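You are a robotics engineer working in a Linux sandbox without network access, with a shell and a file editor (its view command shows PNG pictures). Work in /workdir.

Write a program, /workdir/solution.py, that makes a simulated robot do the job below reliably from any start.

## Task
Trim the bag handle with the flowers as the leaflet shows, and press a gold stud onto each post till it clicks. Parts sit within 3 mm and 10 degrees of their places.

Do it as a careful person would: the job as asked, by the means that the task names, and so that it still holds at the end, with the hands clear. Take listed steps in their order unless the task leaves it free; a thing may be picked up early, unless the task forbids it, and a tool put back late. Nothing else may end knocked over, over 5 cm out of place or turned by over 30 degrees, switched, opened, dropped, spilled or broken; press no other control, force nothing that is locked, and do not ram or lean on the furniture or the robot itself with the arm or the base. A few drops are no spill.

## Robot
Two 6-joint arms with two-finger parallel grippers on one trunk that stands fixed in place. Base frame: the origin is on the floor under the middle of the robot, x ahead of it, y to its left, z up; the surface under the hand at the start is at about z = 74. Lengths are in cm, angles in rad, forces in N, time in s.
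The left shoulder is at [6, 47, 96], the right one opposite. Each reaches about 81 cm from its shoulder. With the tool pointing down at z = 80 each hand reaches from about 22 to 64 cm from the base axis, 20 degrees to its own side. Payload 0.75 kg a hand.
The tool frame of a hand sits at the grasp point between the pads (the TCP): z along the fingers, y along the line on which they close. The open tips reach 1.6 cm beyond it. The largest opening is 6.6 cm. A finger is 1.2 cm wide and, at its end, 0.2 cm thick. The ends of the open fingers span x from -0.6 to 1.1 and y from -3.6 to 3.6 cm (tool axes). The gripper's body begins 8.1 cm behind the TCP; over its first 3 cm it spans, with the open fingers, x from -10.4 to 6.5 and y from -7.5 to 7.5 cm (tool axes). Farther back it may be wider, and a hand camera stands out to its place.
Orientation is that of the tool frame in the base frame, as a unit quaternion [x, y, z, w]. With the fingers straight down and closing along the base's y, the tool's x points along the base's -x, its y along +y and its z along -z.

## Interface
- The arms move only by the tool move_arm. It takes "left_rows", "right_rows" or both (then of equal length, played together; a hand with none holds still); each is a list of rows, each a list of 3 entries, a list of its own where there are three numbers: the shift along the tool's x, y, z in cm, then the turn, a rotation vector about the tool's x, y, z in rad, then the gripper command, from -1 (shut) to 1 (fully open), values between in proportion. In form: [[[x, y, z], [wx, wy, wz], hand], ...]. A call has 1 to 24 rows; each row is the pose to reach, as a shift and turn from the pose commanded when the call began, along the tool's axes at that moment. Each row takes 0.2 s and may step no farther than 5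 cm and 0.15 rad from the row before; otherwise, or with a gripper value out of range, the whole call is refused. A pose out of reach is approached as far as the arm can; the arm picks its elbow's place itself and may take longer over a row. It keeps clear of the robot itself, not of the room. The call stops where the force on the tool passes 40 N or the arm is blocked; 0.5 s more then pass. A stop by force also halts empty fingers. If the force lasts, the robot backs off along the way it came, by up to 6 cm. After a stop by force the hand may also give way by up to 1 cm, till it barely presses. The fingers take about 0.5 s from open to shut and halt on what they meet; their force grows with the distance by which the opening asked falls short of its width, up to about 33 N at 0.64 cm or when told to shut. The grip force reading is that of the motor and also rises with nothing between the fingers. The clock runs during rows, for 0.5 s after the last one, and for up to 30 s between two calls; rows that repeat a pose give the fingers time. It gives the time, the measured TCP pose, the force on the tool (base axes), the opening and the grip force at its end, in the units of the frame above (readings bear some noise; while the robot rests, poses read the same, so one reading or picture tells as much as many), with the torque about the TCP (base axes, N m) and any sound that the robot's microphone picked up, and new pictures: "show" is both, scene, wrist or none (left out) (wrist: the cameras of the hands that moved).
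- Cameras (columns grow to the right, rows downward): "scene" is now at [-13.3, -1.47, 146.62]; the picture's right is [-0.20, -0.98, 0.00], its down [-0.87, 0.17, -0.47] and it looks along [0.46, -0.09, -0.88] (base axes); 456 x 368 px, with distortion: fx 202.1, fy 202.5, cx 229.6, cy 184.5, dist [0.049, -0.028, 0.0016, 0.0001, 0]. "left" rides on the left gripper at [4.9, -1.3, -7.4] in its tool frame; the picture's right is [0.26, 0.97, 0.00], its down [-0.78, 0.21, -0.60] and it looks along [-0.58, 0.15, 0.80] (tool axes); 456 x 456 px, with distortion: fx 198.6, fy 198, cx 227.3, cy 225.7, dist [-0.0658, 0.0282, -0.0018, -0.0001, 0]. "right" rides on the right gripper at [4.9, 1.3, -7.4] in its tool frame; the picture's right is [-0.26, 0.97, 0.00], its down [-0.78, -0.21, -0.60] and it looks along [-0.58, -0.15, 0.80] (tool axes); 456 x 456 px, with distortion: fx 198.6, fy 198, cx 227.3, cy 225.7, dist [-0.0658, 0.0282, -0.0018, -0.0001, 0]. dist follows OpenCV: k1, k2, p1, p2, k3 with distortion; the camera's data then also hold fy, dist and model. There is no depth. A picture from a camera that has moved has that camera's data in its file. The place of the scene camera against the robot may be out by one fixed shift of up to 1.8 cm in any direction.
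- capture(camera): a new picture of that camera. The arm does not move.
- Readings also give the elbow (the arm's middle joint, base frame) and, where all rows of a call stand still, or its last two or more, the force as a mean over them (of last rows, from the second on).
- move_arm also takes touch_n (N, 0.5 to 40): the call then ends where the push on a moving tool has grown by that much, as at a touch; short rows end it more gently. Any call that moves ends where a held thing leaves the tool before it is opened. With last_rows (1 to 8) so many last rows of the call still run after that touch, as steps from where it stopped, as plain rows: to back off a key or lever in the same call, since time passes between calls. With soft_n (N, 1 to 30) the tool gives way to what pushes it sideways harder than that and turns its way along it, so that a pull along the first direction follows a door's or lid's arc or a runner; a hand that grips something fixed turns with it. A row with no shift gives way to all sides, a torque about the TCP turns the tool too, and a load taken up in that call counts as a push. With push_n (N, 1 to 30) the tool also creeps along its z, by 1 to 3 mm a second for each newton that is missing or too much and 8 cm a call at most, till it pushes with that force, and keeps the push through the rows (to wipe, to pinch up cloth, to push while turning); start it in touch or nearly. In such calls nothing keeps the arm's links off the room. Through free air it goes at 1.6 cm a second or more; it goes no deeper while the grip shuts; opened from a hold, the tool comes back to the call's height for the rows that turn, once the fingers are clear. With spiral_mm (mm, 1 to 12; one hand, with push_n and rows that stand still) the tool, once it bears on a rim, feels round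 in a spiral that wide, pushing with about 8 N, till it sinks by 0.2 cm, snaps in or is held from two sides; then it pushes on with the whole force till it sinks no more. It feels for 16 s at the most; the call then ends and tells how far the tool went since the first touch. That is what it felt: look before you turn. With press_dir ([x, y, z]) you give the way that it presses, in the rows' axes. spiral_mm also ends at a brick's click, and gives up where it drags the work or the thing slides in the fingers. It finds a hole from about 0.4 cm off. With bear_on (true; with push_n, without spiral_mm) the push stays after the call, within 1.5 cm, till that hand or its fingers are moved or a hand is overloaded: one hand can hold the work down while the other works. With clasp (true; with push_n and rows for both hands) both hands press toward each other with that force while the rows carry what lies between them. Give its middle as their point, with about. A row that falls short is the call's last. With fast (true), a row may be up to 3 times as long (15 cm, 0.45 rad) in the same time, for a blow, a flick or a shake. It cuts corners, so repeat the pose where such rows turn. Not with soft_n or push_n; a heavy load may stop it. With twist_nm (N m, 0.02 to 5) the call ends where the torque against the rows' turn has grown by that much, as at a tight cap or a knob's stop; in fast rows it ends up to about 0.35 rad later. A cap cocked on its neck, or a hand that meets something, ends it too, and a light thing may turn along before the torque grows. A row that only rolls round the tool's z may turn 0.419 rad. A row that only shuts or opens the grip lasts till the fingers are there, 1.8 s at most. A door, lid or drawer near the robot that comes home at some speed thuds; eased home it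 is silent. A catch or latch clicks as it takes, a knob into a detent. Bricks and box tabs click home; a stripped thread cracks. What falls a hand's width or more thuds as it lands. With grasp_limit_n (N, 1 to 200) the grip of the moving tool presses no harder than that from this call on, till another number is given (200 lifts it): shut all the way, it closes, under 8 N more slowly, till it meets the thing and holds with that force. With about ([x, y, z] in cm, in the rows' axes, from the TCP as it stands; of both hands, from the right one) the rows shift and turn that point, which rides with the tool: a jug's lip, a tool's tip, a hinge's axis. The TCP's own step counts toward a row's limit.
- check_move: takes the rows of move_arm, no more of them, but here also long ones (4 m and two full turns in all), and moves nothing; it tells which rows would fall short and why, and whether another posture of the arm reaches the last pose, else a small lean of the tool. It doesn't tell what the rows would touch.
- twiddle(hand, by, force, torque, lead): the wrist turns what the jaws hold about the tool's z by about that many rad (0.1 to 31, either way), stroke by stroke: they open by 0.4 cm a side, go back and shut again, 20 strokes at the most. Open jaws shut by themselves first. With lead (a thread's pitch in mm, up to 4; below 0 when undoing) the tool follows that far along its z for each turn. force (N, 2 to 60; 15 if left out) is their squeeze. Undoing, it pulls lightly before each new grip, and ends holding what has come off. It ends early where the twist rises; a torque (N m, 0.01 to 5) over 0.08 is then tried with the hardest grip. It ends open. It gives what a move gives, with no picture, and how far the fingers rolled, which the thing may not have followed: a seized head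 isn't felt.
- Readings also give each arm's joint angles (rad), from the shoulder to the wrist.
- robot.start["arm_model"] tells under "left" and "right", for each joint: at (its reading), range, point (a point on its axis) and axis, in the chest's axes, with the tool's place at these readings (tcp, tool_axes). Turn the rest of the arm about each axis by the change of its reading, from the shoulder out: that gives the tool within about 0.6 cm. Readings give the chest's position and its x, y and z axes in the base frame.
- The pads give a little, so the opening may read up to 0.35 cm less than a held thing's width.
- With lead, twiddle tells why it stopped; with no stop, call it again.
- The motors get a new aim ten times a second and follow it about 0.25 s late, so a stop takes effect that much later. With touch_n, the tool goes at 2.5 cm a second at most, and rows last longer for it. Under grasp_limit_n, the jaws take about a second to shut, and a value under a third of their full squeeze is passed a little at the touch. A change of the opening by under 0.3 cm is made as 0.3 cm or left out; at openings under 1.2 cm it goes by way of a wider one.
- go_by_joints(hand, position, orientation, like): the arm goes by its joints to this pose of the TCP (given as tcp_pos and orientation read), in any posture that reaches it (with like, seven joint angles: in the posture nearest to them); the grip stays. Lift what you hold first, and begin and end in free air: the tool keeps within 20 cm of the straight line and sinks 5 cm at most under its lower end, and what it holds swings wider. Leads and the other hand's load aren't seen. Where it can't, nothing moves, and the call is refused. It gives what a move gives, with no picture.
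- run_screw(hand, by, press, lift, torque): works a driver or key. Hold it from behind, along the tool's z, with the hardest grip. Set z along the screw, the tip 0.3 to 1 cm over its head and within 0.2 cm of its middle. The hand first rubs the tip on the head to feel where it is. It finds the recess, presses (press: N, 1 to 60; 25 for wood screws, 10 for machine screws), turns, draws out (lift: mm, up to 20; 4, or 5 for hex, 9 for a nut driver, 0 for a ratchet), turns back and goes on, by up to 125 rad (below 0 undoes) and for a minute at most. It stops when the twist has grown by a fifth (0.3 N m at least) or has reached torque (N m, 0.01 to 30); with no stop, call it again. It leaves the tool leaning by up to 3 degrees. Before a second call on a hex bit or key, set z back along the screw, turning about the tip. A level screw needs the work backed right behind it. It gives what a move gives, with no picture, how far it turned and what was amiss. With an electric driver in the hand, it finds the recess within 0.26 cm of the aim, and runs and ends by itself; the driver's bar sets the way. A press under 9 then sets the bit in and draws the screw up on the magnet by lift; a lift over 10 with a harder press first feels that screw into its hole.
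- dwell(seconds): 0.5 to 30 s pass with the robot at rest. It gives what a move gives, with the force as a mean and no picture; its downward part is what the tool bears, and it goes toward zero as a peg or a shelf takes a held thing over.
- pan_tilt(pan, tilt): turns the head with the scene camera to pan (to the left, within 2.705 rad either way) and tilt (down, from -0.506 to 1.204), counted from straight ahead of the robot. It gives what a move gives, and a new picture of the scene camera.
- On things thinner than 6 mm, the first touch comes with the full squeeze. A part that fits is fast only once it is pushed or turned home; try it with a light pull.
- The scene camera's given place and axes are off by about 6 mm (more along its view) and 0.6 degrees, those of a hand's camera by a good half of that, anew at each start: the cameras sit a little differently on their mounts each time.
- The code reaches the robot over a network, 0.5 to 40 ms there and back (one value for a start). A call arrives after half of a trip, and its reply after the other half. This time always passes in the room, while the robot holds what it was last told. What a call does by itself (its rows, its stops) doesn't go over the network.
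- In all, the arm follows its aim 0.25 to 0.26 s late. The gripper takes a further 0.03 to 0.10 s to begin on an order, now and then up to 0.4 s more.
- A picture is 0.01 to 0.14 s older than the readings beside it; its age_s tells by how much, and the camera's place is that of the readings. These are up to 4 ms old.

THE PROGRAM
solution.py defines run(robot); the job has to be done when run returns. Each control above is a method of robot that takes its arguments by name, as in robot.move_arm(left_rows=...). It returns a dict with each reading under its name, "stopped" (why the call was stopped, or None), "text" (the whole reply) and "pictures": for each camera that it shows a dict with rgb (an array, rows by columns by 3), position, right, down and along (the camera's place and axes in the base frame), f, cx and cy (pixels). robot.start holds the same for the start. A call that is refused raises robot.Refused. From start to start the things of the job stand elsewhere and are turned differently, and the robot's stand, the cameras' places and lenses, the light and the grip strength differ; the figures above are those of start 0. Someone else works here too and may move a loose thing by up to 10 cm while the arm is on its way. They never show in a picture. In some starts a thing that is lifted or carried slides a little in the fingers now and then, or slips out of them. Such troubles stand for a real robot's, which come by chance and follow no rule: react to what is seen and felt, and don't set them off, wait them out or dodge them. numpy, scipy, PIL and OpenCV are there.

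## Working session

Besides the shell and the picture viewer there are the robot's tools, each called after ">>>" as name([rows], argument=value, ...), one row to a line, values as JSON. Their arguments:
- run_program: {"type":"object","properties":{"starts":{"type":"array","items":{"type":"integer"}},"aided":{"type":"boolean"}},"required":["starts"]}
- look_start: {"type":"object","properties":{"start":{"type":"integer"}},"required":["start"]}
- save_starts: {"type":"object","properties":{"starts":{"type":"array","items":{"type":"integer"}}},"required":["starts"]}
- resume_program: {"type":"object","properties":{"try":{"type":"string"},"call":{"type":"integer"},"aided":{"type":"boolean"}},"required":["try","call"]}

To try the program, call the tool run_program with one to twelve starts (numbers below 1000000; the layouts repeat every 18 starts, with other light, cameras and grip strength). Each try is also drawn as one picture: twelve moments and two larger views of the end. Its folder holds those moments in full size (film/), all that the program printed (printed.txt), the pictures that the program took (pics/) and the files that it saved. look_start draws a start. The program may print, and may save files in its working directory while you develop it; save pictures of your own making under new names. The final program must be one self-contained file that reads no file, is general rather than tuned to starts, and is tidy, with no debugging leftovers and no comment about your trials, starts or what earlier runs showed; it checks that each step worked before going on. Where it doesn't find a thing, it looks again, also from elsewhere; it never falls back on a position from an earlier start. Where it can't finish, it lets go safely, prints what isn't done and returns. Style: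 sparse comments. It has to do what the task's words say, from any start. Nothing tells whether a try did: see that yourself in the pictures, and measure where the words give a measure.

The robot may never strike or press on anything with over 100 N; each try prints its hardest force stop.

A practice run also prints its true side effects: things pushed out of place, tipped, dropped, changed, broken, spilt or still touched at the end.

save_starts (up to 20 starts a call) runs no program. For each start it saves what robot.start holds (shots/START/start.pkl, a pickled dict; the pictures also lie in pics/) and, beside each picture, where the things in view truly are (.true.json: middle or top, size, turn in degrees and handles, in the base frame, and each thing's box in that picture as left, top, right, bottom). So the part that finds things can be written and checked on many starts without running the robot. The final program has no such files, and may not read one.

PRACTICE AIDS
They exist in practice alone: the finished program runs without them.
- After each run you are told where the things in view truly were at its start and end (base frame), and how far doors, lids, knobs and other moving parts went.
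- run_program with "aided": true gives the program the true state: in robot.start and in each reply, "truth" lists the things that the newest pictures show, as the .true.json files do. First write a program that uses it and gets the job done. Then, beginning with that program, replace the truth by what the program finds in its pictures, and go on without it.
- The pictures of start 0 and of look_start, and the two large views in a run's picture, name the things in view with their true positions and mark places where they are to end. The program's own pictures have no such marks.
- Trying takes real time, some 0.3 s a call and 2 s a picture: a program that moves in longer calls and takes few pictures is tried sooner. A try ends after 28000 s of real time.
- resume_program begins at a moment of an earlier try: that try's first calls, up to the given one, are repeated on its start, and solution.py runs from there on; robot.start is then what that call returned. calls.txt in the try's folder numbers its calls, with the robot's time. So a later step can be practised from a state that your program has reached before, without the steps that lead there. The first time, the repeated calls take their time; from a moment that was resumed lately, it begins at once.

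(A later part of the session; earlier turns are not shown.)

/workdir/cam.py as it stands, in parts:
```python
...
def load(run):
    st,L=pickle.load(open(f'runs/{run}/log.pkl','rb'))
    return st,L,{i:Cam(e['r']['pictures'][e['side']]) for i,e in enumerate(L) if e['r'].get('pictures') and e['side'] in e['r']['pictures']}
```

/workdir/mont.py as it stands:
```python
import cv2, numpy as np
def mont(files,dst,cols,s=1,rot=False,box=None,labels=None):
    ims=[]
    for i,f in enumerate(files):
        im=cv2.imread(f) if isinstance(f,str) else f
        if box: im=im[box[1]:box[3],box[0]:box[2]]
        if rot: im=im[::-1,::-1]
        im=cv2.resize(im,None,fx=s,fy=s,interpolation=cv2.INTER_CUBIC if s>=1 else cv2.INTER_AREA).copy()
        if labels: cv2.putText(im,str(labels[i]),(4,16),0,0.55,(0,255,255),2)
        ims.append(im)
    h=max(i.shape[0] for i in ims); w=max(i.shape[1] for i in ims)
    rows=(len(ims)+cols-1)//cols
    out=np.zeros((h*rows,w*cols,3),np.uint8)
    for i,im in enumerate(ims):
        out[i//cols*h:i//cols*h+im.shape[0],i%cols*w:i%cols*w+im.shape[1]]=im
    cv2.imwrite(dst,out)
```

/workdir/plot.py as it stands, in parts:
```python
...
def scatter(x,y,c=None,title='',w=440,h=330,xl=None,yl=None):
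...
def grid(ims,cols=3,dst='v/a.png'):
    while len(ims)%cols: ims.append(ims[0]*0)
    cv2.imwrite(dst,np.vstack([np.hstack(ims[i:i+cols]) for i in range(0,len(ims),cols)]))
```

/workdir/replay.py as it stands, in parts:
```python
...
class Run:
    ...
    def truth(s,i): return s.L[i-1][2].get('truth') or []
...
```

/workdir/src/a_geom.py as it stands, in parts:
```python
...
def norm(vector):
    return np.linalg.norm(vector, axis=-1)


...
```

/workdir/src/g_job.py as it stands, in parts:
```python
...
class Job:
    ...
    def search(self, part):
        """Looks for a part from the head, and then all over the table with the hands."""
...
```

```bash
cd /workdir && cat src/f_plan.py src/g_job.py
```

```text
# ---------------------------------------------------------------- choosing arm and grip

PAD = np.array([(1.45, 0, -0.55), (0.96, 0, 1.6), (-0.06, 0, 1.6), (-0.55, 0, -0.55)])
BODY = np.array([(x, y, -8.1) for x, half in ((-10.4, 4), (-3, 7.5), (3, 7.5), (6.5, 4)) for y in (-half, half)])
LEAFLET_LEAN = 0.45
TILTS = (0.0, 0.1, 0.2, 0.3, 0.4, 0.5, 0.56, 0.62, 0.68)

# Per kind: the fingertips' height over the foot, the height gripped, the width held and the opening to come with.
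GRIPS = {'large': (0.15, 0.55, 4.52, 6.6), 'small': (0.22, 0.5, 3.1, 5.2), 'stud': (0.35, 0.5, 1.36, 3.4)}
# Turns from a petal to the tool at which the fingers sit firmly.
SPINS = {'large': (0.0,), 'small': (np.pi / 10, -np.pi / 10), 'stud': (0.0,)}


def holding(tilt, low, high):
    """The tool with its lowest tip at one height and the middle of its pads over the origin at another."""
    pad = apply(leaning(tilt), PAD)
    pad[:, 2] += low - pad[:, 2].min()
    cuts = [a[0] + (b[0] - a[0]) * (high - a[2]) / (b[2] - a[2])
            for a, b in zip(pad, pad[1:]) if (a[2] - high) * (b[2] - high) < 0]
    return frame((-np.mean(cuts), 0, pad[0, 2] - apply(leaning(tilt), PAD)[0, 2])) @ leaning(tilt)


def turns_of(count, first=0.0):
    return np.array([level((0, 0, 0), first + 2 * np.pi * k / count) for k in range(count)])


class Room:
    """What the hands have to keep clear of."""

    def __init__(self, handle, back):
        self.handle, self.back = handle, back

    def strain(self, arm, poses):
        """How awkward each tool pose is; from 1 on it is not to be used."""
        terms = []
        for lift in (0, 6):
            angles = arm.postures(raised(poses, lift))
            spare = np.minimum(angles - arm.limits[0], arm.limits[1] - angles)
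            terms += [(1.0 - angles[:, 2]) / 0.55, (0.35 - spare.min(1)) / 0.28,
                      (0.75 - angles[:, 4] * np.cos(angles[:, 3])) / 0.5, abs(angles[:, 5]) / 1.9]
        body = np.einsum('nij,kj->nki', poses[:, :3, :3], BODY) + poses[:, None, :3, 3]
        foot = np.interp(body[..., 1], GRID[0, :, 1], self.back)
        room = foot + LEAFLET_LEAN * (body[..., 2] - TABLE) - body[..., 0]
        wrist = poses[:, :3, 3] - arm.links[2] * poses[:, :3, 2]
        terms += [(5 - room.min(1)) / 3.5, (80 - body[..., 2].min(1)) / 2.5, (26 - wrist[:, 0]) / 6]
        terms = np.maximum(terms, 0)
        return np.sum(terms ** 6, 0) ** (1 / 6)

    def crowding(self, poses, opening, others):
        """How near the open fingertips come to the jig or to other parts; from 1 on they touch."""
        tips = np.array([(x, side * (opening / 2 + y), z) for x, y, z in ((-0.06, 0.1, 1.6), (0.96, 0.1, 1.6), (-0.3, 0.4, 0.5), (1.2, 0.4, 0.5))
                         for side in (-1, 1)])
        tips = np.einsum('nij,kj->nki', poses[:, :3, :3], tips) + poses[:, None, :3, 3]
        jig = apply(inv(self.handle), tips)
        gaps = [np.max(np.dstack([abs(jig[..., 0]) - JIG_END, abs(jig[..., 1]) - JIG_SIDE, jig[..., 2] - JIG_TOP]), axis=2)]
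        gaps += [norm((tips - part.pose[:3, 3])[..., :2]) - RADIUS[part.kind] for part in others]
        return np.maximum(1 - np.min(gaps, axis=(0, 2)) / 0.5, 0)


class Grip:
    """An arm, a tool pose in the part's frame, and the pose that the part is to get by it."""

    def __init__(self, strain, arm, tilt, tool, goal):
        self.strain, self.arm, self.tilt, self.tool, self.goal = strain, arm, tilt, tool, goal
        self.seat = None


def best_grip(room, arms, kind, start, goal, others=(), any_turn=False):
    """The easiest way for one hand to take a part from one pose to another."""
    low, high, _, opening = GRIPS[kind]
    count, best = PETALS.get(kind, 24), None
    for arm in arms:
        for spin in SPINS[kind]:
            turns = turns_of(count, spin)
            ends = turns_of(24) if any_turn else turns
            for tilt in TILTS:
                hold = holding(tilt, low, high)
                take = np.maximum(room.strain(arm, start @ turns @ hold), 0.95 * room.crowding(start @ turns @ hold, opening, others))
                put = room.strain(arm, goal @ ends @ hold)
                strain = (take.min() ** 6 + put.min() ** 6) ** (1 / 6) + 0.1 * abs(tilt - 0.3)
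                if best is None or strain < best.strain:
                    turn = turns[take.argmin()]
                    best = Grip(strain, arm, tilt, turn @ hold, goal @ ends[put.argmin()] @ inv(turn))
    return best


# ---------------------------------------------------------------- the job

# The leaflet's colours, from the ring to the red tab.
COLOURS = {'large': ('pink', 'blue', 'white', 'purple', 'yellow'), 'small': ('white', 'yellow', 'red', 'pink', 'blue')}
RELEASE = {'large': 0.3, 'small': 0.62, 'stud': 0.85}
SWEEP = [(x, y, TABLE) for x in (30, 44, 58) for y in (-30, -10, 10, 30)]
ACROSS = [(0, y, 0) for y in (0, -1.4, 1.4)]
WIDE = [(x, y, 0) for x in (0, -2, 2) for y in (0, -2, 2)]
FAR, NEAR = (40, 30, 20, 12, 8, 8, 5, 3, 2, 2, 2), (8, 6, 4, 3, 2, 2)


class Part:
    def __init__(self, kind, colour, pose=None):
        self.kind, self.colour, self.pose = kind, colour, pose
        self.seated = False

    def __str__(self):
        return 'a gold stud' if self.kind == 'stud' else 'the %s %s flower' % (self.kind, self.colour)


class Job:
    def __init__(self, robot):
        self.robot = robot
        self.arms = [Arm(robot, 'left'), Arm(robot, 'right')]
        self.flowers = [Part(kind, colour) for kind in COLOURS for colour in COLOURS[kind]]
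        self.studs, self.spots = [], []
        self.stacks = [[] for _ in range(5)]
        self.handles, self.room = {}, None
        self.shift = np.zeros(3)
        self.grip = None

    # ---- looking

    def use(self, arm):
        for other in self.arms:
            if other is not arm:
                other.park()

    def overview(self, pan=0.0):
        self.use(None)
        picture = self.robot.pan_tilt(pan=pan, tilt=0.93)['pictures']['scene']
        view = View(picture, table_colour(picture['rgb'].astype(float)))
        view.pose[:3, 3] += self.shift
        return view

    def look(self, point, arms, distance=18):
        """A hand camera's picture of a point, from the easiest pose."""
        poses = np.vstack([frame(point) @ turns_of(12) @ leaning(tilt) @ frame((0, 0, -distance)) for tilt in (0.1, 0.3, 0.5, 0.7)])
        strains = [self.room.strain(arm, poses) for arm in arms]
        arm, strain = min(zip(arms, strains), key=lambda pair: pair[1].min())
        if strain.min() > 1:
            return None
        self.use(arm)
        arm.rise()
        arm.move(poses[strain.argmin()], show='wrist')
        return arm.view()

    def survey(self):
        for arm in self.arms:
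            arm.park()
            arm.resync()
        for pan in (0.0, 0.25, -0.25):
            view = self.overview(pan)
            handle = find_handle(view)
            if handle is not None:
                break
        else:
            raise Trouble('the handle was not found')
        self.room = Room(handle, find_back(view, handle))
        for arm in self.arms[::-1]:
            self.handles[arm] = handle
            self.study_handle(arm)
        self.shift = np.mean([(pose - handle)[:3, 3] for pose in self.handles.values()], axis=0) * (1, 1, 0)
        view.pose[:3, 3] += self.shift
        handle = frame(self.shift) @ handle
        self.room = Room(handle, find_back(view, handle))
        self.spots = find_spots(view)
        self.studs = [Part('stud', 'gold', frame(point)) for point in self.candidates(view, Part('stud', 'gold'))[:5]]
        for group in (self.flowers[:5], self.flowers[5:]):
            found = [points[0] for points in (self.candidates(view, part) for part in group) if points]
            for part in group if found else ():
                part.pose = frame(np.median(found, axis=0))
                part.pose = frame((self.candidates(view, part, 14) + [part.pose[:3, 3]])[0])

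    def study_handle(self, arm):
        for index in sorted(range(5), key=lambda k: norm((self.room.handle @ post_pose(k) - arm.base)[:3, 3]))[:3]:
            view = self.look((self.handles[arm] @ post_pose(index))[:3, 3], [arm], 14)
            if view is not None and self.sight_handle(view, arm, index, WIDE):
                return
            self.handles[arm] = self.room.handle
        raise Trouble('the %s hand does not see the handle' % arm.side)

    def sight_handle(self, view, arm, index, offsets=()):
        """Corrects where the arm has the handle; with offsets, from several rough guesses."""
        stacks = [[(part.kind, part.colour) for part in stack] for stack in self.stacks]
        guess = self.handles[arm] @ post_pose(index)
        fits = [fit_handle(view, guess @ frame(offset), index, stacks, [1, 1, 1, 0.04, 0.04, 0.04], FAR) for offset in offsets]
        fits = fits or [fit_handle(view, guess, index, stacks, [0.2, 0.2, 0.2, 0.01, 0.01, 0.01], NEAR)]
        fit = max(fits, key=lambda fit: fit.hits)
        if fit.hits < (70 if offsets else 25):
            return False
        self.handles[arm] = fit.place @ inv(post_pose(index))
        return True

    def loose(self, but=None):
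        return [part for part in self.flowers + self.studs if part is not but and part.pose is not None and not part.seated]

    def candidates(self, view, part, within=np.inf):
        """Places at which the picture may show the part, the likeliest first."""
        if part.kind == 'stud':
            found = find_studs(view, self.room.handle)
        else:
            found = find_flowers(view, part.kind, part.colour)
        twins = [other.pose[:3, 3] for other in self.flowers
                 if other is not part and other.colour == part.colour and other.pose is not None and other.kind == 'large']
        ranked = []
        for score, point in found:
            away = 0 if part.pose is None else norm((point - part.pose[:3, 3])[:2])
            tab = norm((point - apply(self.room.handle, (17, 0, 0)))[:2]) < 3
            behind = point[0] > min(np.interp(point[1], GRID[0, :, 1], self.room.back), 74) or abs(point[1]) > 44
            if away < within and not (tab or behind or any(norm((point - twin)[:2]) < 3 for twin in twins)):
                ranked.append((away / 20 - score, len(ranked), point))
        return [point for _, _, point in sorted(ranked)]

    def sight(self, view, part, within=14):
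        """Finds a part in a hand camera's picture and notes its pose."""
        for point in self.candidates(view, part, within)[:3]:
            guess = frame(point)
            if part.kind == 'stud':
                fit = fit_part(view, 'stud', 'gold', guess, [0.7, 0.7, 0.7, 1e-4, 1e-4, 1e-4], (6, 4, 3, 2, 2))
            else:
                guess = level(point, petal_turn(view, part.kind, part.colour, guess))
                fit = fit_part(view, part.kind, part.colour, guess, [1, 1, 1, 0.05, 0.05, 0.15], (8, 8, 6, 4, 3, 2, 2))
            if fit.share > 0.5 and TABLE - 1.5 < fit.place[2, 3] < PEG + 2.5:
                part.pose = fit.place
                return True
        return False

    def search(self, part):
        """Looks for a part from the head, and then all over the table with the hands."""
        last = self.room.handle[:3, 3] if part.pose is None else part.pose[:3, 3]
        view = self.overview()
        self.spots = find_spots(view)
        for point in self.candidates(view, part)[:3] + sorted(SWEEP, key=lambda point: norm(point - last)):
            view = self.look(point, self.arms, 14)
            part.pose = frame(point)
            if view is not None and self.sight(view, part, 20):
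                return
        raise Trouble('%s was not found' % part)

    # ---- choosing

    def seat(self, part, index):
        return raised(self.room.handle @ post_pose(index), SEAT[part.kind])

    def choose(self, part, index, arms):
        """A grip that takes the part to its post or, where that is too awkward, to a clear spot on the way."""
        seat, others = self.seat(part, index), self.loose(part)
        best = best_grip(self.room, arms, part.kind, part.pose, seat, others)
        best.seat = inv(seat) @ best.goal
        least = best.strain - 0.15
        for spot in self.spots[:6] if best.strain > 0.8 else ():
            if all(norm((other.pose[:3, 3] - spot)[:2]) > RADIUS[other.kind] + 4 for other in others):
                first = best_grip(self.room, arms, part.kind, part.pose, frame(spot), others, any_turn=True)
                strain = max(first.strain, best_grip(self.room, self.arms, part.kind, first.goal, seat).strain)
                if strain < least:
                    best, least = first, strain - 0.1
        return best

    # ---- handling

    def home_in(self, arm, goal, aim, heights, tolerance):
        """Comes down over a goal that is measured anew in each picture; gives the goal as last seen."""
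        for step, height in enumerate(heights + heights[-1:] * 4):
            arm.move(raised(goal, height), show='wrist')
            goal = aim(arm.view(), step == 0)
            miss = (arm.pose - raised(goal, height))[:3, 3]
            if step >= len(heights) - 1 and norm(miss[:2]) < tolerance and abs(miss[2]) < 0.15:
                break
        return goal

    def take(self, part, index):
        if part.pose is None:
            self.search(part)
        arm = (grip := self.choose(part, index, self.arms)).arm
        opening, before = GRIPS[part.kind][3], part.pose
        self.use(arm)
        arm.rise()
        arm.move(part.pose @ grip.tool @ frame((0, 0, -10)), opening=OPEN, show='wrist')
        if not self.sight(arm.view(), part):
            self.search(part)
            raise Snag('%s has moved' % part)
        if norm((part.pose - before)[:2, 3]) > 4:
            raise Snag('%s has moved' % part)
        grip = self.choose(part, index, [arm])
        if grip.strain > 1.2:
            raise Snag('%s is out of reach' % part)

        def aim(view, first):
            shift = 0.7 if first else 0.3
            turn = [1e-4] * 3 if part.kind == 'stud' else [0.04, 0.04, 0.1]
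            fit = fit_part(view, part.kind, part.colour, part.pose, [shift] * 3 + turn, (16, 12, 8, 6, 4, 3, 2, 2) if first else NEAR)
            if fit.share < 0.35:
                raise Snag('%s is lost from sight' % part)
            part.pose = fit.place
            return part.pose @ grip.tool

        arm.grip = 2 * opening / OPEN - 1
        self.home_in(arm, part.pose @ grip.tool, aim, [4.5, 1.8, 0.5, 0], 0.15)
        grip.tool = inv(part.pose) @ arm.pose
        arm.fingers(0, grasp_limit_n=200 if part.kind == 'stud' else 20)
        self.grip = grip
        self.check_hold(part)
        arm.move(part.pose @ frame(2 * UP) @ grip.tool, shift=0.7, free=False)
        arm.rise(show='wrist')
        self.sight_held(arm.view(), part, True)

    def check_hold(self, part):
        if abs(self.grip.arm.opening - GRIPS[part.kind][2]) > 0.6:
            raise Snag('%s is not in the fingers' % part)

    def sight_held(self, view, part, first):
        grip = self.grip
        self.check_hold(part)
        sigma = [0.3, 0.1, 0.3] + ([0.01, 0.03, 1e-4] if part.kind == 'stud' else [0.05, 0.05, 0.08])
        fit = fit_part(view, part.kind, part.colour, grip.arm.pose @ inv(grip.tool), sigma, NEAR)
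        if fit.share > 0.5:
            grip.tool = inv(fit.place) @ grip.arm.pose
        part.pose = grip.arm.pose @ inv(grip.tool)

    def let_go(self, part, gap):
        arm = self.grip.arm
        part.pose = arm.pose @ inv(self.grip.tool)
        self.grip = None
        arm.fingers(arm.opening + gap)

    def lay_down(self, part):
        arm, tool, goal = self.grip.arm, self.grip.tool, self.grip.goal
        arm.move(raised(goal @ tool, 5.5))
        arm.move(raised(goal @ tool, 1.0))
        arm.move(raised(goal @ tool, 0.0), shift=0.4, free=False)
        self.check_hold(part)
        self.let_go(part, 1.5)
        arm.rise()

    def thread(self, part, index):
        """Lowers the held part over its post and lets go."""
        grip, arm = self.grip, self.grip.arm

        def goal():
            return self.handles[arm] @ post_pose(index) @ grip.seat @ grip.tool

        def aim(view, first):
            self.sight_held(view, part, first)
            if not self.sight_handle(view, arm, index, ACROSS if first else ()):
                self.study_handle(arm)
                raise Snag('the handle is lost from sight')
            return goal()

        self.home_in(arm, goal(), aim, [5, 2.8, 1.9, 1.7], 0.08)
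        arm.clicked = False
        for height in (1.1, RELEASE[part.kind]):
            arm.move(raised(goal(), height), shift=0.3, free=False, show='wrist')
            aim(arm.view(), False)
            where = inv(self.handles[arm] @ post_pose(index)) @ part.pose
            if where[2, 3] > max(height + 0.35, 1.2) or norm(where[:2, 3]) > 0.35:
                raise Snag('%s missed its post' % part)
        self.let_go(part, 1.1 if part.kind == 'stud' else 0.7)
        return arm

    def is_seated(self, arm, part, index):
        arm.move(raised(arm.pose, 3), shift=1, free=False, show='wrist')
        view = arm.view()
        self.sight_handle(view, arm, index)
        seat = raised(self.handles[arm] @ post_pose(index), SEAT[part.kind])
        turn = petal_turn(view, part.kind, part.colour, seat)
        fit = fit_part(view, part.kind, part.colour, seat @ level((0, 0, 0), turn), [0.15, 0.15, 0.4, 0.05, 0.05, 0.15], NEAR)
        miss = untwist(inv(seat) @ fit.place)
        part.pose = fit.place
        return fit.share > 0.4 and norm(miss[:2]) < 0.25 and abs(miss[2]) < 0.25 and abs(miss[5]) < np.radians(7)

    def is_pressed(self, arm, part, index, grip):
        tip = grip.seat @ level((0, 0, 0), yaw_of(grip.tool @ inv(leaning(grip.tilt)))) @ holding(grip.tilt, 0, 0.05)

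        def goal():
            return self.handles[arm] @ post_pose(index) @ tip

        def aim(view, first):
            self.sight_handle(view, arm, index)
            return goal()

        arm.move(raised(arm.pose, 2.2), shift=1, free=False)
        arm.fingers(0)
        for force in (26, 31, 34):
            self.home_in(arm, goal(), aim, [3.0, 2.6], 0.08)
            arm.press(raised(goal(), 2.25), force)
            arm.move(raised(arm.pose, 1), free=False)
            if arm.clicked:
                return True
        return False

    def recover(self, part):
        """Gets clear after a snag; keeps the part if it is still held."""
        grip = self.grip
        if grip is not None and abs(grip.arm.opening - GRIPS[part.kind][2]) > 0.6:
            self.let_go(part, 1.0)
            part.pose = frame(np.r_[part.pose[:2, 3], TABLE])
        for arm in self.arms:
            arm.rise()

    def mount(self, part, index):
        for _ in range(12):
            try:
                if self.grip is None:
                    self.take(part, index)
                grip = self.grip
                if grip.seat is None:
                    self.lay_down(part)
                    continue
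                arm = self.thread(part, index)
                if self.is_pressed(arm, part, index, grip) if part.kind == 'stud' else self.is_seated(arm, part, index):
                    part.seated = True
                    self.stacks[index].append(part)
                    return
            except Snag:
                self.recover(part)
        raise Trouble('%s would not go onto post %d' % (part, index + 1))

    def next_stud(self):
        """The loose stud and the open post that suit each other best, hardest post first."""
        studs = [part for part in self.studs if not part.seated]
        posts = [index for index, stack in enumerate(self.stacks) if len(stack) < 3]
        if not studs:
            self.studs.append(Part('stud', 'gold'))
            return self.studs[-1], posts[0]
        strains = np.array([[best_grip(self.room, self.arms, 'stud', part.pose, self.seat(part, index), self.loose(part)).strain
                             for index in posts] for part in studs])
        rows, columns = linear_sum_assignment(np.minimum(strains, 1.3) ** 2)
        row, column = min(zip(rows, columns), key=lambda pair: posts[pair[1]])
        return studs[row], posts[column]

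    def work(self):
        self.survey()
        for number, part in enumerate(self.flowers):
            self.mount(part, number % 5)
        for _ in self.stacks:
            self.mount(*self.next_stud())

    def finish(self):
        if self.grip is None:
            self.use(None)


def run(robot):
    job = Job(robot)
    try:
        job.work()
    except (Trouble, Snag, robot.Refused) as trouble:
        print('Not done:', trouble)
    job.finish()
```

```bash
cd /workdir && cat dev/hooks.py dev/probe.py tr.sh replay.py pics.py t_plan.py sub.py plot.py; ls; ls runs | tail -30
```

```text
# DEV
import pickle as _pickle, traceback as _tb, time as _time
np.set_printoptions(precision=2, suppress=True, linewidth=200)
LOG, FITS, TR, STATE = [], [], open('trace.txt', 'w'), {}
DEG = np.array([1, 1, 1, 57.3, 57.3, 57.3])


def trace(*a):
    print(len(LOG), *a, file=TR, flush=True)


class Spy:
    def __init__(self, robot):
        self._r = robot
        self.start, self.Refused = robot.start, robot.Refused
        self.truth = robot.start.get('truth')
        STATE['spy'] = self

    def __getattr__(self, name):
        def call(**kw):
            try:
                r = getattr(self._r, name)(**kw)
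            except self.Refused as e:
                LOG.append((name, kw, {}))
                trace('REFUSED', name, e)
                raise
            slim = dict(r)
            slim['pictures'] = {k: {a: b for a, b in p.items() if a != 'rgb'} for k, p in (r.get('pictures') or {}).items()}
            LOG.append((name, kw, slim))
            if r.get('truth'):
                self.truth = r['truth']
            odd = [l for l in r.get('text', '').split('\n') if l.startswith('heard') or 'short' in l]
            if odd or r.get('stopped'):
                trace('!!', name, r.get('stopped'), [l[:200] for l in odd])
            return r
        return call


def nearest(name, p):
    t = [x for x in STATE['spy'].truth or [] if x['name'] == name]
    if not t:
        return ''
    x = min(t, key=lambda x: norm(np.array(x['centre'][:2]) - p[:2]))
    return 'T(%.1f %.1f %.1f y%d t%d)' % (*x['centre'][:2], x['foot_top_z'][0], x['yaw'], x['tilt'])


NAMES = {'large': 'large flower', 'small': 'small flower', 'stud': 'press stud'}
_fit_part, _fit_handle = fit_part, fit_handle


def fit_part(view, kind, colour, guess, sigma, reaches):
    f = _fit_part(view, kind, colour, guess, sigma, reaches)
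    FITS.append((len(LOG), 'part', view.pose, (kind, colour, guess, sigma, reaches), f.place))
    trace('  part', kind, colour, 'sh %.2f' % f.share, f.place[:3, 3], 'd', untwist(inv(guess) @ f.place) * DEG, nearest(NAMES[kind], f.place[:3, 3]))
    return f


def fit_handle(view, guess, index, stacks, sigma, reaches):
    f = _fit_handle(view, guess, index, stacks, sigma, reaches)
    FITS.append((len(LOG), 'handle', view.pose, (guess, index, stacks, sigma, reaches), f.place))
    job = STATE['job']
    rel = untwist(inv(f.place) @ job.grip.arm.pose @ inv(job.grip.tool) @ inv(job.grip.seat)) * DEG if job.grip and job.grip.seat is not None else ''
    trace('  hndl', index, [p.hits for p in f.pieces], f.place[:3, 3], 'd', untwist(inv(guess) @ f.place) * DEG, 'rel', rel)
    return f


def _wrap(name):
    inner = getattr(Job, name)

    def outer(self, *a, **k):
        STATE['job'] = self
        if name in ('mount', 'take', 'search', 'lay_down', 'thread', 'recover', 'is_pressed', 'study_handle'):
            trace(name.upper(), *[x for x in a if isinstance(x, (Part, int))])
        try:
            r = inner(self, *a, **k)
        except Snag as e:
            if not hasattr(e, 'told'):
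                e.told = 1
                trace('SNAG', e)
                print(len(LOG), 'snag', e)
            raise
        if name == 'choose':
            trace('  choose', r.arm.side, 'tilt', r.tilt, 'strain %.2f' % r.strain, 'relay' if r.seat is None else '', r.goal[:3, 3])
        if name == 'take':
            trace('  opening', self.grip.arm.opening)
        if name in ('is_seated', 'is_pressed'):
            trace(name, r)
            if not r:
                print(len(LOG), name, r, a[1])
        return r
    setattr(Job, name, outer)


for _n in 'mount take search lay_down thread recover is_pressed is_seated study_handle choose survey'.split():
    _wrap(_n)
_run = run


def run(robot):
    spy = Spy(robot)
    try:
        _run(spy)
    except Exception:
        print(_tb.format_exc()[-900:])
    finally:
        print('calls', len(LOG), 'cpu %.0f' % _time.process_time())
        _pickle.dump((robot.start, LOG, FITS), open('log.pkl', 'wb'))


def run(robot):
    import pickle
    a, b = Arm(robot, 'left'), Arm(robot, 'right')
    a.park(); b.park(); a.resync()
    rng = np.random.default_rng(0)
    out = []
    origin = inv(a.forward(a.angles + a.lead))
    while len(out) < 500:
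        x, y, z = rng.uniform(17, 34), rng.uniform(-25, 35), rng.uniform(75.3, 86)
        head = np.arctan2(y - 47, x - 6) + rng.uniform(-1.5, 1.5)
        p = level((x, y, z), head) @ leaning(rng.uniform(0, .7))
        q = a.postures(p[None])[0]
        if q[2] < .5 or q[4] * np.cos(q[3]) < .3 or q[1] > -.2:
            continue
        via = frame((42, np.clip(y, 5, 35), 88), p[:3, :3])
        via2 = frame((36, y, z + 2), p[:3, :3])
        rows = [untwist(origin @ v).tolist() for v in (via, via2, p)]
        r = robot.check_move(left_rows=[[v[:3], v[3:], 1.0] for v in rows])
        out.append((p, q, r['text']))
    pickle.dump(out, open('probe.pkl', 'wb'))
#!/bin/bash
awk -v a=$2 -v b=$3 '$1>=a && $1<=b' /workdir/runs/$1/trace.txt | sed 's/  */ /g; s/\[ /[/g; s/ \]/]/g' | cut -c1-${4:-175}
from lib import *
from PIL import Image
class Fake:
    def __init__(s,st): s.start=st
class Run:
    def __init__(s,run):
        s.dir=f'/workdir/runs/{run}'
        s.st,s.L,s.F=pickle.load(open(s.dir+'/log.pkl','rb'))
        s.A={k:Arm(Fake(s.st),k) for k in ('left','right')}
        files=sorted(f for f in glob.glob(s.dir+'/pics/*.png') if not f.split('/')[-1].startswith('000_'))
        s.files={}; k=0
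        for i,(n,kw,r) in enumerate(s.L):
            for cam in r.get('pictures') or {}:
                while k<len(files) and cam not in files[k]: k+=1
                if k<len(files): s.files[i+1]=(cam,files[k]); k+=1
    def rgb(s,i): return np.array(Image.open(s.files[i][1]).convert('RGB'))
    def view(s,i):
        cam=s.files[i][0]; p=dict(s.L[i-1][2]['pictures'][cam]); p['rgb']=s.rgb(i)
        if cam=='scene': return View(p,table_colour(p['rgb'].astype(float)))
        v=View(p,s.A[cam].table); v.pose=v.pose@s.A[cam].mount
        return v
    def fits(s,i,kind=None): return [f for f in s.F if f[0]==i and kind in (None,f[1])]
    def truth(s,i): return s.L[i-1][2].get('truth') or []
def overlay(fit,s=3):
    good=[];bad=[]
    for p in fit.pieces:
        pts,n,fo,w=p.measure(fit.view,fit.pose@p.pose,2); px=fit.pixels(fit.pose@p.pose,pts)
        ok=(w>.1)&(abs(fo)<1); good.append(px[ok]); bad.append(px[~ok])
    return draw(fit.view,[np.vstack(good),np.vstack(bad)],s=s)
DEG=np.array([1,1,1,57.3,57.3,57.3])
import sys
from replay import *
ims=[];lab=[]
args=sys.argv[1:]; z='z' in args; args=[a for a in args if a!='z']
for run,spec in zip(args[::2],args[1::2]):
  R=Run(run)
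  for i in [i for a in spec.split(',') for i in (range(int(a.split('-')[0]),int(a.split('-')[1])+1) if '-' in a else [int(a)])]:
    if i not in R.files: continue
    im=R.rgb(i)[...,::-1]
    if R.files[i][0]!='scene':
        im=im[::-1,::-1]
        if z: im=cv2.resize(im[190:400,110:350],None,fx=1.4,fy=1.4,interpolation=cv2.INTER_CUBIC)
    ims.append(im.copy()); lab.append(i)
mont(ims,'v/a.png',min(len(ims),4 if z else 3),1,False,None,lab)
from t_det import *
O=pickle.load(open('lay.pkl','rb'))
for k in range(18):
    st=pickle.load(open(f'shots/{k}/start.pkl','rb'))
    if k==0: arms=[Arm(Fake(st),s) for s in ('left','right')]
    p=st['pictures']['scene']; v=View(p,table_colour(p['rgb'].astype(float)))
    h=level(HP[k]+(STRAP,),-np.pi/2)
    ims=None
    import os
    f=f'runs/013_start{k}/log.pkl'
    if os.path.exists(f):
        p=pickle.load(open(f,'rb'))[1][2][2]['pictures']['scene']; v=View(p,table_colour(p['rgb'].astype(float)))
        hs=find_handle(v); v.pose[:2,3]+=(h-hs)[:2,3]
        back=find_back(v,h); print('   back',back[::25].round(0))
    else: back=np.full(GRID.shape[1],HP[k][0]+7)
    room=Room(h,back)
    g=lambda n:[t for (nm,_),t in O[k]['T'].items() if nm==n]
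    s=''; t0=time.time()
    for kind in ('large','small'):
        s+=' |'
        for i,t in enumerate(g(kind+' flower')[:5]):
            b=best_grip(room,arms,kind,level(t['centre'][:2]+[75.4],np.radians(t['yaw'])),raised(h@post_pose(i),SEAT[kind]))
            s+=' %s%.1f:%.2f'%(b.arm.side[0].upper(),b.tilt,b.strain)
    s+=' | spot'
    for i in range(5):
        b=best_grip(room,arms,'stud',level((HP[k][0]-12,0,74),0),raised(h@post_pose(i),.8)); s+=' %s%.1f:%.2f'%(b.arm.side[0].upper(),b.tilt,b.strain)
    print(k,HP[k],s,'%.1fs'%(time.time()-t0))
def sub(f,a,b):
    f='/workdir/'+f; s=open(f).read(); assert a in s,(f,a); open(f,'w').write(s.replace(a,b))
import cv2,numpy as np
def scatter(x,y,c=None,title='',w=440,h=330,xl=None,yl=None):
    im=np.full((h,w,3),255,np.uint8); x=np.array(x,float); y=np.array(y,float)
    xl=xl or (x.min(),x.max()+1e-9); yl=yl or (y.min(),y.max()+1e-9)
    X=lambda v:int(35+(v-xl[0])/(xl[1]-xl[0])*(w-45)); Y=lambda v:int(h-20-(v-yl[0])/(yl[1]-yl[0])*(h-35))
    def ticks(l):
        s=10**np.floor(np.log10((l[1]-l[0])/2.5)); s*=[k for k in (1,2,5,10) if (l[1]-l[0])/(s*k)<9][0]
        return np.arange(np.ceil(l[0]/s),np.floor(l[1]/s)+1)*s
    for t in ticks(xl): cv2.line(im,(X(t),10),(X(t),h-20),(215,)*3 if t else (90,)*3); cv2.putText(im,'%g'%t,(X(t)-8,h-5),0,.38,(0,0,0))
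    for t in ticks(yl): cv2.line(im,(35,Y(t)),(w-10,Y(t)),(215,)*3 if t else (90,)*3); cv2.putText(im,'%g'%t,(2,Y(t)+4),0,.38,(0,0,0))
    c=np.zeros(len(x)) if c is None else np.array(c,float); cc=cv2.applyColorMap((255*(c-c.min())/(np.ptp(c)+1e-9)).astype(np.uint8)[:,None],cv2.COLORMAP_JET)[:,0]
    for a,b,k in zip(x,y,cc): cv2.circle(im,(X(a),Y(b)),2,k.tolist(),-1)
    cv2.putText(im,title,(45,22),0,.5,(0,0,0)); return im
def grid(ims,cols=3,dst='v/a.png'):
    while len(ims)%cols: ims.append(ims[0]*0)
    cv2.imwrite(dst,np.vstack([np.hstack(ims[i:i+cols]) for i in range(0,len(ims),cols)]))
__pycache__
base.py
cal1.py
cal2.py
cal3.py
cal4.py
cam.py
col.py
dev
fing.pkl
fing.py
fing2.py
fing3.py
kin.py
lay.pkl
lib.py
mk.sh
mont.py
pics
pics.py
plot.py
replay.py
runs
shots
solution.py
src
src_old
start0
sub.py
t1.py
t2.py
t_det.py
t_det2.py
t_fing.py
t_fing2.py
t_fr.py
t_fr2.py
t_hand.py
t_lay.py
t_lay2.py
t_lead.py
t_plan.py
t_rect.py
t_sat.py
tr.sh
up.py
v
002_start8
003_start8
004_start11
004_start4
005_start11
005_start4
006_start8
007_start8
008_start21
008_start40
008_start8
009_start8
010_start8
011_start8
012_start8
013_start10
013_start12
013_start14
013_start16
013_start2
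013_start7
014_start14
014_start8
015_start14
015_start2
015_start4
015_start8
016_start8
```

```bash
cd /workdir && python3 -c "
import pickle,collections,re
P=pickle.load(open('runs/016_start8/probe.pkl','rb'))
print(len(P))
c=collections.Counter(re.sub(r'[-\d.]+','#',p[2])[:230] for p in P)
for k,v in c.most_common(): print(v,k)
print(P[0])
"
```

```text
500
323 every row is in reach
85 left hand would fall short: row # (row #: the arm would meet the robot's body; short by # cm and # rad; no clear posture reaches the last pose from here)
55 left hand would fall short: row # (row #: the arm would meet the robot's body; short by # cm and # rad; no clear posture reaches the last pose from here; it does with the tool turned by [#, #, #] rad about the base axes)
13 left hand would fall short: row # (row #: joint # at its end (# is at the shoulder); short by # cm and # rad; another posture of the arm reaches the last pose)
12 left hand would fall short: row #, # (row #: joint # at its end (# is at the shoulder); short by # cm and # rad; no clear posture reaches the last pose from here)
6 left hand would fall short: row #, # (row #: joint # at its end (# is at the shoulder); short by # cm and # rad; another posture of the arm reaches the last pose)
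5 left hand would fall short: row #, # (row #: joint # at its end (# is at the shoulder); short by # cm and # rad; no clear posture reaches the last pose from here; it does with the tool turned by [#, #, #] rad about the base axes)
1 left hand would fall short: row # (row #: joint # at its end (# is at the shoulder); short by # cm and # rad; no clear posture reaches the last pose from here; it does with the tool turned by [#, #, #] rad about the base axes)
(array([[-4.32065654e-03,  9.99989799e-01,  1.31706091e-03,
         1.99861456e+01],
       [ 9.56535855e-01,  4.51693727e-03, -2.91579758e-01,
         2.67907353e+01],
       [-2.91582732e-01,  0.00000000e+00, -9.56545613e-01,
         8.10936351e+01],
       [ 0.00000000e+00,  0.00000000e+00,  0.00000000e+00,
         1.00000000e+00]]), array([-0.80060015, -1.40589495,  2.45214737, -0.59718163,  0.36742449,
        1.3085985 ]), "left hand would fall short: row 3 (row 3: the arm would meet the robot's body; short by 3.3 cm and 0.0 rad; no clear posture reaches the last pose from here)")
```

```bash
cd /workdir && cat lib.py | head -30; cat > t_trunk.py <<'E'
import pickle,re,numpy as np
from plot import *
P=pickle.load(open('runs/016_start8/probe.pkl','rb'))
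rows=[]
for p,q,t in P:
    hit='body' in t
    if 'joint' in t: continue
    short=float(re.search(r'short by ([\d.]+)',t).group(1)) if hit else 0
    via=np.array([36,p[1,3],p[2,3]+2]); d=via-p[:3,3]; d/=np.linalg.norm(d)
    pp=p.copy(); pp[:3,3]+=d*short
    rows.append((hit,pp,q,short))
H=np.array([r[0] for r in rows]); PP=np.array([r[1] for r in rows])
ims=[]
for back in (0,10,18,26):
    pt=PP[:,:3,3]-back*PP[:,:3,2]
    ims.append(scatter(pt[:,1],pt[:,0],H,'x vs y, back %d'%back,w=520))
pt=PP[:,:3,3]-10*PP[:,:3,2]-8*PP[:,:3,0]; ims.append(scatter(pt[:,1],pt[:,0],H,'x vs y, body -x',w=520))
pt=PP[:,:3,3]-10*PP[:,:3,2]+6*PP[:,:3,0]; ims.append(scatter(pt[:,1],pt[:,0],H,'x vs y, body +x',w=520))
grid(ims,3)
E
python3 t_trunk.py
```

```text
import glob, pickle, json
for _f in sorted(glob.glob('/workdir/src/*.py')): exec(compile(open(_f).read(),_f,'exec'))
from mont import mont
np.set_printoptions(precision=3,suppress=True,linewidth=170)
def draw(view,pts,s=5,pad=14,cols=None):
    pts=[np.atleast_2d(p) for p in pts]; a=np.vstack(pts); a=a[view.inside(a)]
    lo=np.maximum(a.min(0)-pad,0).astype(int); hi=np.minimum(a.max(0)+pad,view.size-1).astype(int)
    im=cv2.resize(np.clip(view.rgb[lo[1]:hi[1],lo[0]:hi[0],::-1]*1.2,0,255).astype(np.uint8),None,fx=s,fy=s,interpolation=cv2.INTER_CUBIC)
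    for P,c in zip(pts,cols or [(0,255,0),(0,0,255),(255,255,0),(255,0,255)]):
        for p in P: cv2.circle(im,tuple(((p-lo+.5)*s*16-8).astype(int)),20,c,-1,cv2.LINE_AA,4)
    return im[::-1,::-1].copy()
```

View /workdir/v/a.png

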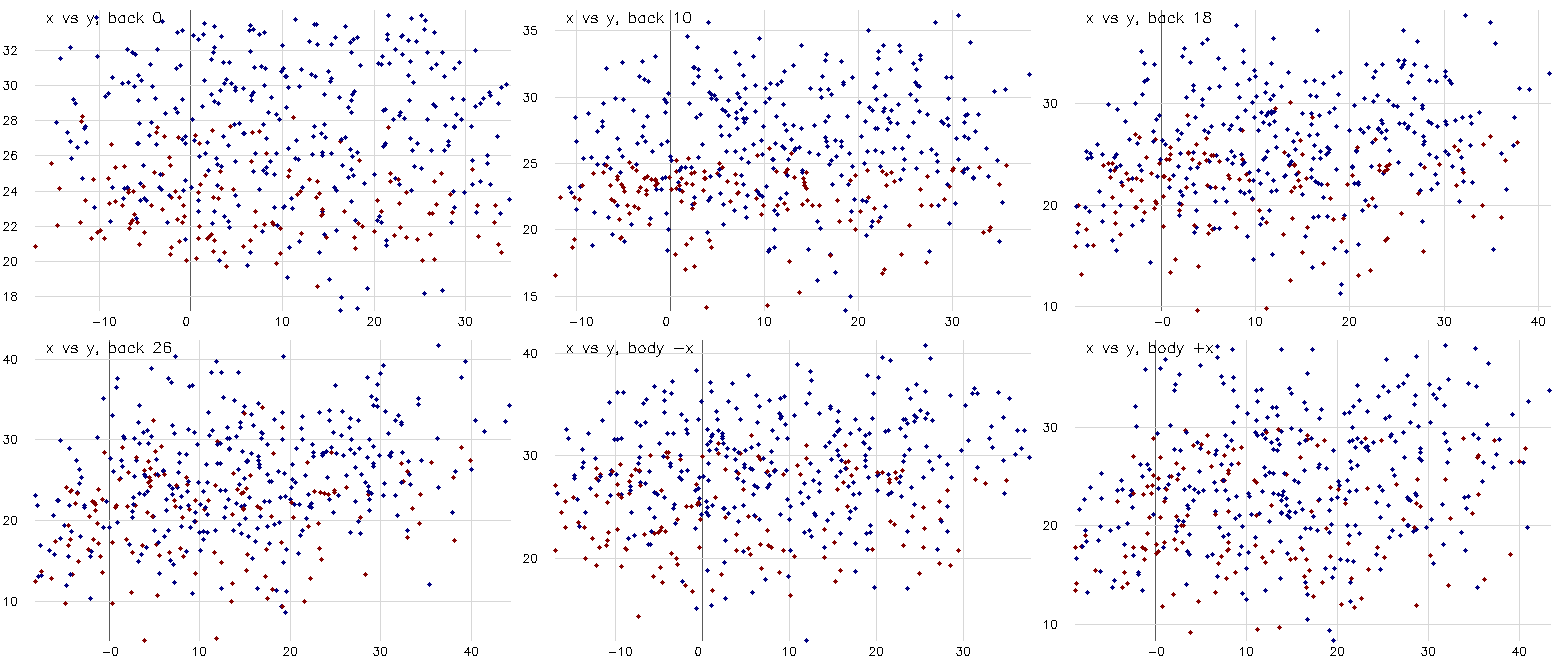

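```bash
cd /workdir && cat >> t_trunk.py <<'E'
ims=[]
for back,dx in ((0,0),(8,0),(11,0),(14,0),(11,-3),(18,0)):
    pt=PP[:,:3,3]-back*PP[:,:3,2]+dx*PP[:,:3,0]
    ims.append(scatter(pt[:,0],pt[:,2],H,'z vs x, back %d %d'%(back,dx),w=520))
grid(ims,3)
E
python3 t_trunk.py
```

```text
(no output)
```

View /workdir/v/a.png

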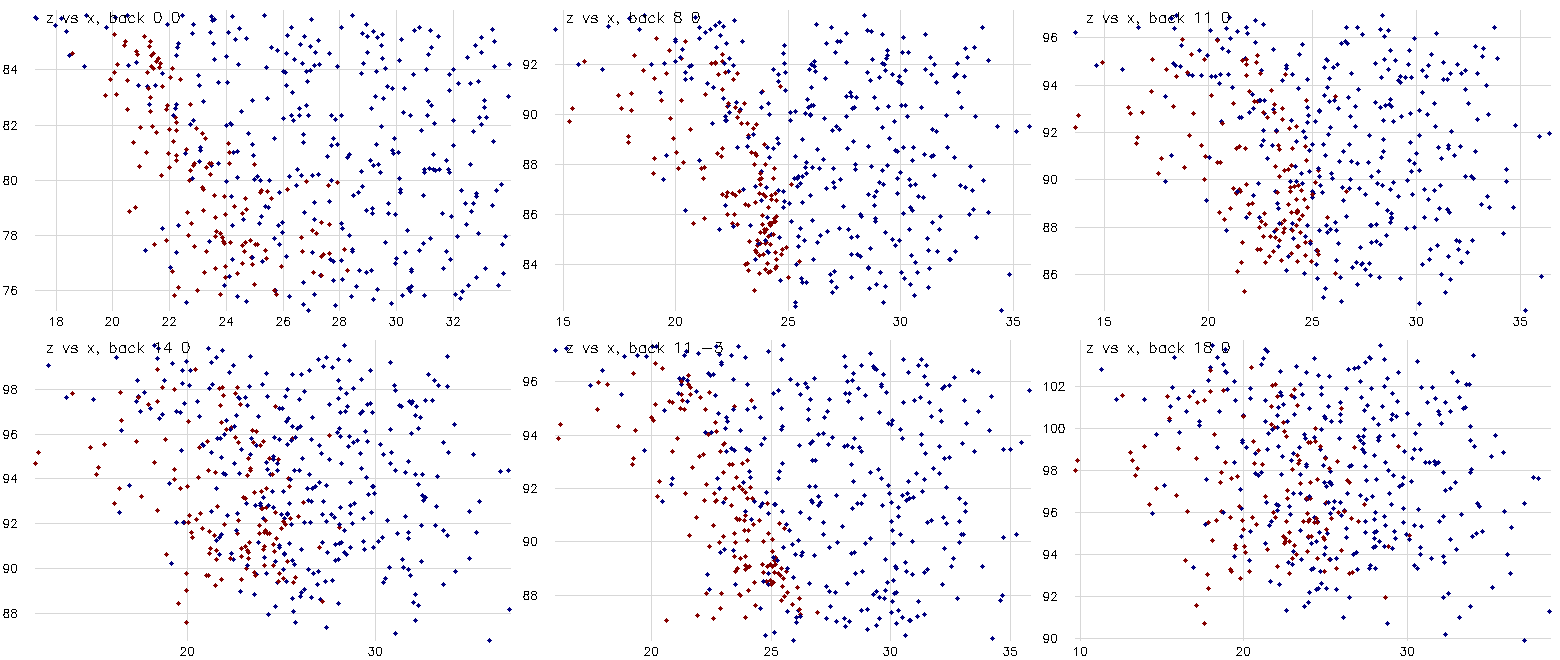

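```bash
cd /workdir && cat >> t_trunk.py <<'E'
sel=H&(PP[:,2,3]<80.5)&(np.array([r[3] for r in rows])>0.2)
A=np.column_stack([PP[sel,0,0],PP[sel,0,1],PP[sel,0,2],np.ones(sel.sum())]); b=-PP[sel,0,3]
w=np.ones(len(b))
for _ in range(20):
    c=np.linalg.lstsq(A*w[:,None],b*w,rcond=None)[0]; r=A@c-b; w=1/np.sqrt(1+(r/.3)**2)
print(c,np.round(np.sort(r),1))
x=PP[:,0,3]+PP[:,0,:3]@c[:3]
print('max hit',np.sort(x[H])[-8:].round(1))
E
python3 t_trunk.py; python3 - <<'E'
import pickle,numpy as np
O=pickle.load(open('/workdir/lay.pkl','rb'))
for k in range(18):
    T=O[k]['T']
    g=lambda n:[t['centre'][:2] for (nm,_),t in T.items() if nm==n]
    f=lambda a:' '.join('(%.0f,%.0f)'%tuple(p) for p in a)
    print(k,'S',f(g('press stud')),'| L',f([np.mean(g('large flower'),0)]),'xmin %.0f'%min(p[0] for p in g('large flower')),'| s',f([np.mean(g('small flower'),0)]),'xmin %.0f'%min(p[0] for p in g('small flower')))
E
```

```text
[ -0.14867084  -0.93254755  -7.90521064 -23.34868906] [-2.6 -2.4 -2.3 -1.8 -1.7 -1.5 -1.4 -1.3 -1.2 -1.1 -0.9 -0.9 -0.9 -0.8
 -0.8 -0.8 -0.6 -0.6 -0.5 -0.4 -0.4 -0.4 -0.3 -0.3 -0.3 -0.3 -0.2 -0.2
 -0.2 -0.2 -0.2 -0.2 -0.1 -0.1 -0.1 -0.1 -0.1 -0.1 -0.1 -0.1 -0.  -0.
  0.   0.   0.   0.1  0.1  0.1  0.1  0.1  0.1  0.1  0.1  0.2  0.2  0.2
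  0.2  0.2  0.3  0.3  0.3  0.3  0.4  0.4  0.4  0.4  0.4  0.4  0.5  0.5
  0.5  0.6  0.6  0.7  0.8  0.8  0.8  1.1  1.2]
max hit [24.  24.  24.1 24.1 24.2 24.4 24.5 24.6]
0 S (35,-3) (34,-34) (42,2) (61,33) (48,8) | L (35,23) xmin 31 | s (43,-17) xmin 40
1 S (33,-9) (38,-12) (24,-15) (24,2) (28,-2) | L (31,18) xmin 27 | s (37,-29) xmin 34
2 S (41,-6) (34,34) (37,-0) (42,14) (49,0) | L (44,31) xmin 39 | s (46,-18) xmin 43
3 S (36,52) (35,21) (47,5) (36,-24) (34,33) | L (44,32) xmin 41 | s (46,-9) xmin 42
4 S (45,-16) (67,9) (56,16) (34,-15) (32,-27) | L (41,13) xmin 38 | s (44,-30) xmin 40
5 S (26,-19) (33,36) (30,-5) (42,-4) (44,-13) | L (32,20) xmin 27 | s (34,-22) xmin 32
6 S (36,1) (27,-33) (32,2) (29,7) (45,3) | L (36,21) xmin 31 | s (32,-19) xmin 28
7 S (29,-36) (38,-2) (22,-19) (24,3) | L (32,21) xmin 28 | s (37,-18) xmin 33
8 S (25,-12) (34,39) (39,-8) (29,-9) | L (36,14) xmin 32 | s (35,-23) xmin 31
9 S (68,-9) (40,14) (58,33) (45,13) (42,3) | L (43,31) xmin 39 | s (43,-16) xmin 39
10 S (34,-17) (32,17) (41,-1) (47,7) | L (43,22) xmin 39 | s (44,-19) xmin 40
11 S (37,-22) (41,10) (36,12) | L (46,31) xmin 42 | s (44,-7) xmin 39
12 S (38,8) (61,3) (37,2) (41,-26) (32,-6) | L (38,22) xmin 33 | s (42,-13) xmin 38
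13 S (38,12) (26,-5) (32,52) (37,8) (35,18) | L (37,33) xmin 34 | s (37,-12) xmin 34
14 S (38,35) (38,-2) (50,-4) (34,24) (54,-4) | L (45,19) xmin 41 | s (45,-20) xmin 42
15 S (48,-4) (35,-2) (42,-3) (48,-14) | L (39,12) xmin 35 | s (37,-22) xmin 34
16 S (23,8) (27,-10) (55,32) (45,-4) (28,4) | L (35,25) xmin 32 | s (36,-18) xmin 32
17 S (31,48) (25,-14) (48,28) (44,-4) (35,10) | L (31,24) xmin 27 | s (34,-18) xmin 31
```

```bash
cd /workdir && python3 - <<'E'
from replay import *
R=Run('015_start4')
print(R.A['left'].limits, R.A['left'].links)
T=R.truth(len(R.L)-60)
for i in range(len(R.L),0,-1):
    T=R.truth(i)
    if any(t['name']=='press stud' for t in T):
        print(i,[t for t in T if t['name']=='press stud'][:2]); break
E
grep -n "SNAG\|MOUNT\|!!" runs/015_start4/trace.txt | cut -d: -f2- | cut -c1-150 | head -80
```

```text
[[-3.054 -3.19  -0.161 -3.054 -1.833 -3.054]
 [ 3.054 -0.153  2.911  3.054  2.199  3.054]] [30.585 30.007 19.973]
536 [{'name': 'press stud', 'centre': [59.4, -8.0, 76.8], 'size': [1.5, 1.5, 1.4], 'yaw': 115.0, 'tilt': 0, 'foot_top_z': [76.1, 77.6]}, {'name': 'press stud', 'centre': [66.8, 8.6, 74.7], 'size': [1.5, 1.5, 1.4], 'yaw': 178.0, 'tilt': 0, 'foot_top_z': [74.0, 75.4]}]
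8 MOUNT the large pink flower 0
38 MOUNT the large blue flower 1
48 !! move_arm stopped in row 9 (left hand): the held thing left the tool; the commanded pose is now the measured one []
49 SNAG the left arm was stopped
53 SNAG the large blue flower is out of reach
64 !! move_arm stopped in row 1 (right hand): the held thing left the tool; the commanded pose is now the measured one []
65 SNAG the right arm was stopped
69 SNAG the large blue flower has moved
88 MOUNT the large white flower 2
124 MOUNT the large purple flower 3
135 !! move_arm stopped in row 1 (right hand): the force on the tool passed its limit at 40 N (the readings are from after the stop); the commanded po
136 SNAG the right arm was stopped
148 !! move_arm stopped in row 1 (right hand): the held thing left the tool; the commanded pose is now the measured one []
149 SNAG the right arm was stopped
161 !! move_arm stopped in row 1 (right hand): the held thing left the tool; the commanded pose is now the measured one []
162 !! go_by_joints stopped (right hand): the held thing left the tool; the commanded pose is now the measured one []
162 SNAG the right arm was stopped
179 MOUNT the large yellow flower 4
216 MOUNT the small white flower 0
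250 MOUNT the small yellow flower 1
281 MOUNT the small red flower 2
310 MOUNT the small pink flower 3
327 MOUNT the small blue flower 4
358 MOUNT a gold stud 0
390 !! move_arm None ['heard: snap']
391 MOUNT a gold stud 1
436 !! move_arm None ['heard: snap']
437 MOUNT a gold stud 2
442 SNAG a gold stud has moved
490 !! move_arm None ['heard: snap']
491 MOUNT a gold stud 3
516 !! move_arm None ['heard: snap']
517 MOUNT a gold stud 4
524 SNAG a gold stud has moved
525 SNAG a gold stud is out of reach
526 SNAG a gold stud is out of reach
527 SNAG a gold stud is out of reach
528 SNAG a gold stud is out of reach
529 SNAG a gold stud is out of reach
530 SNAG a gold stud is out of reach
531 SNAG a gold stud is out of reach
532 SNAG a gold stud is out of reach
533 SNAG a gold stud is out of reach
534 SNAG a gold stud is out of reach
535 SNAG a gold stud is out of reach
```

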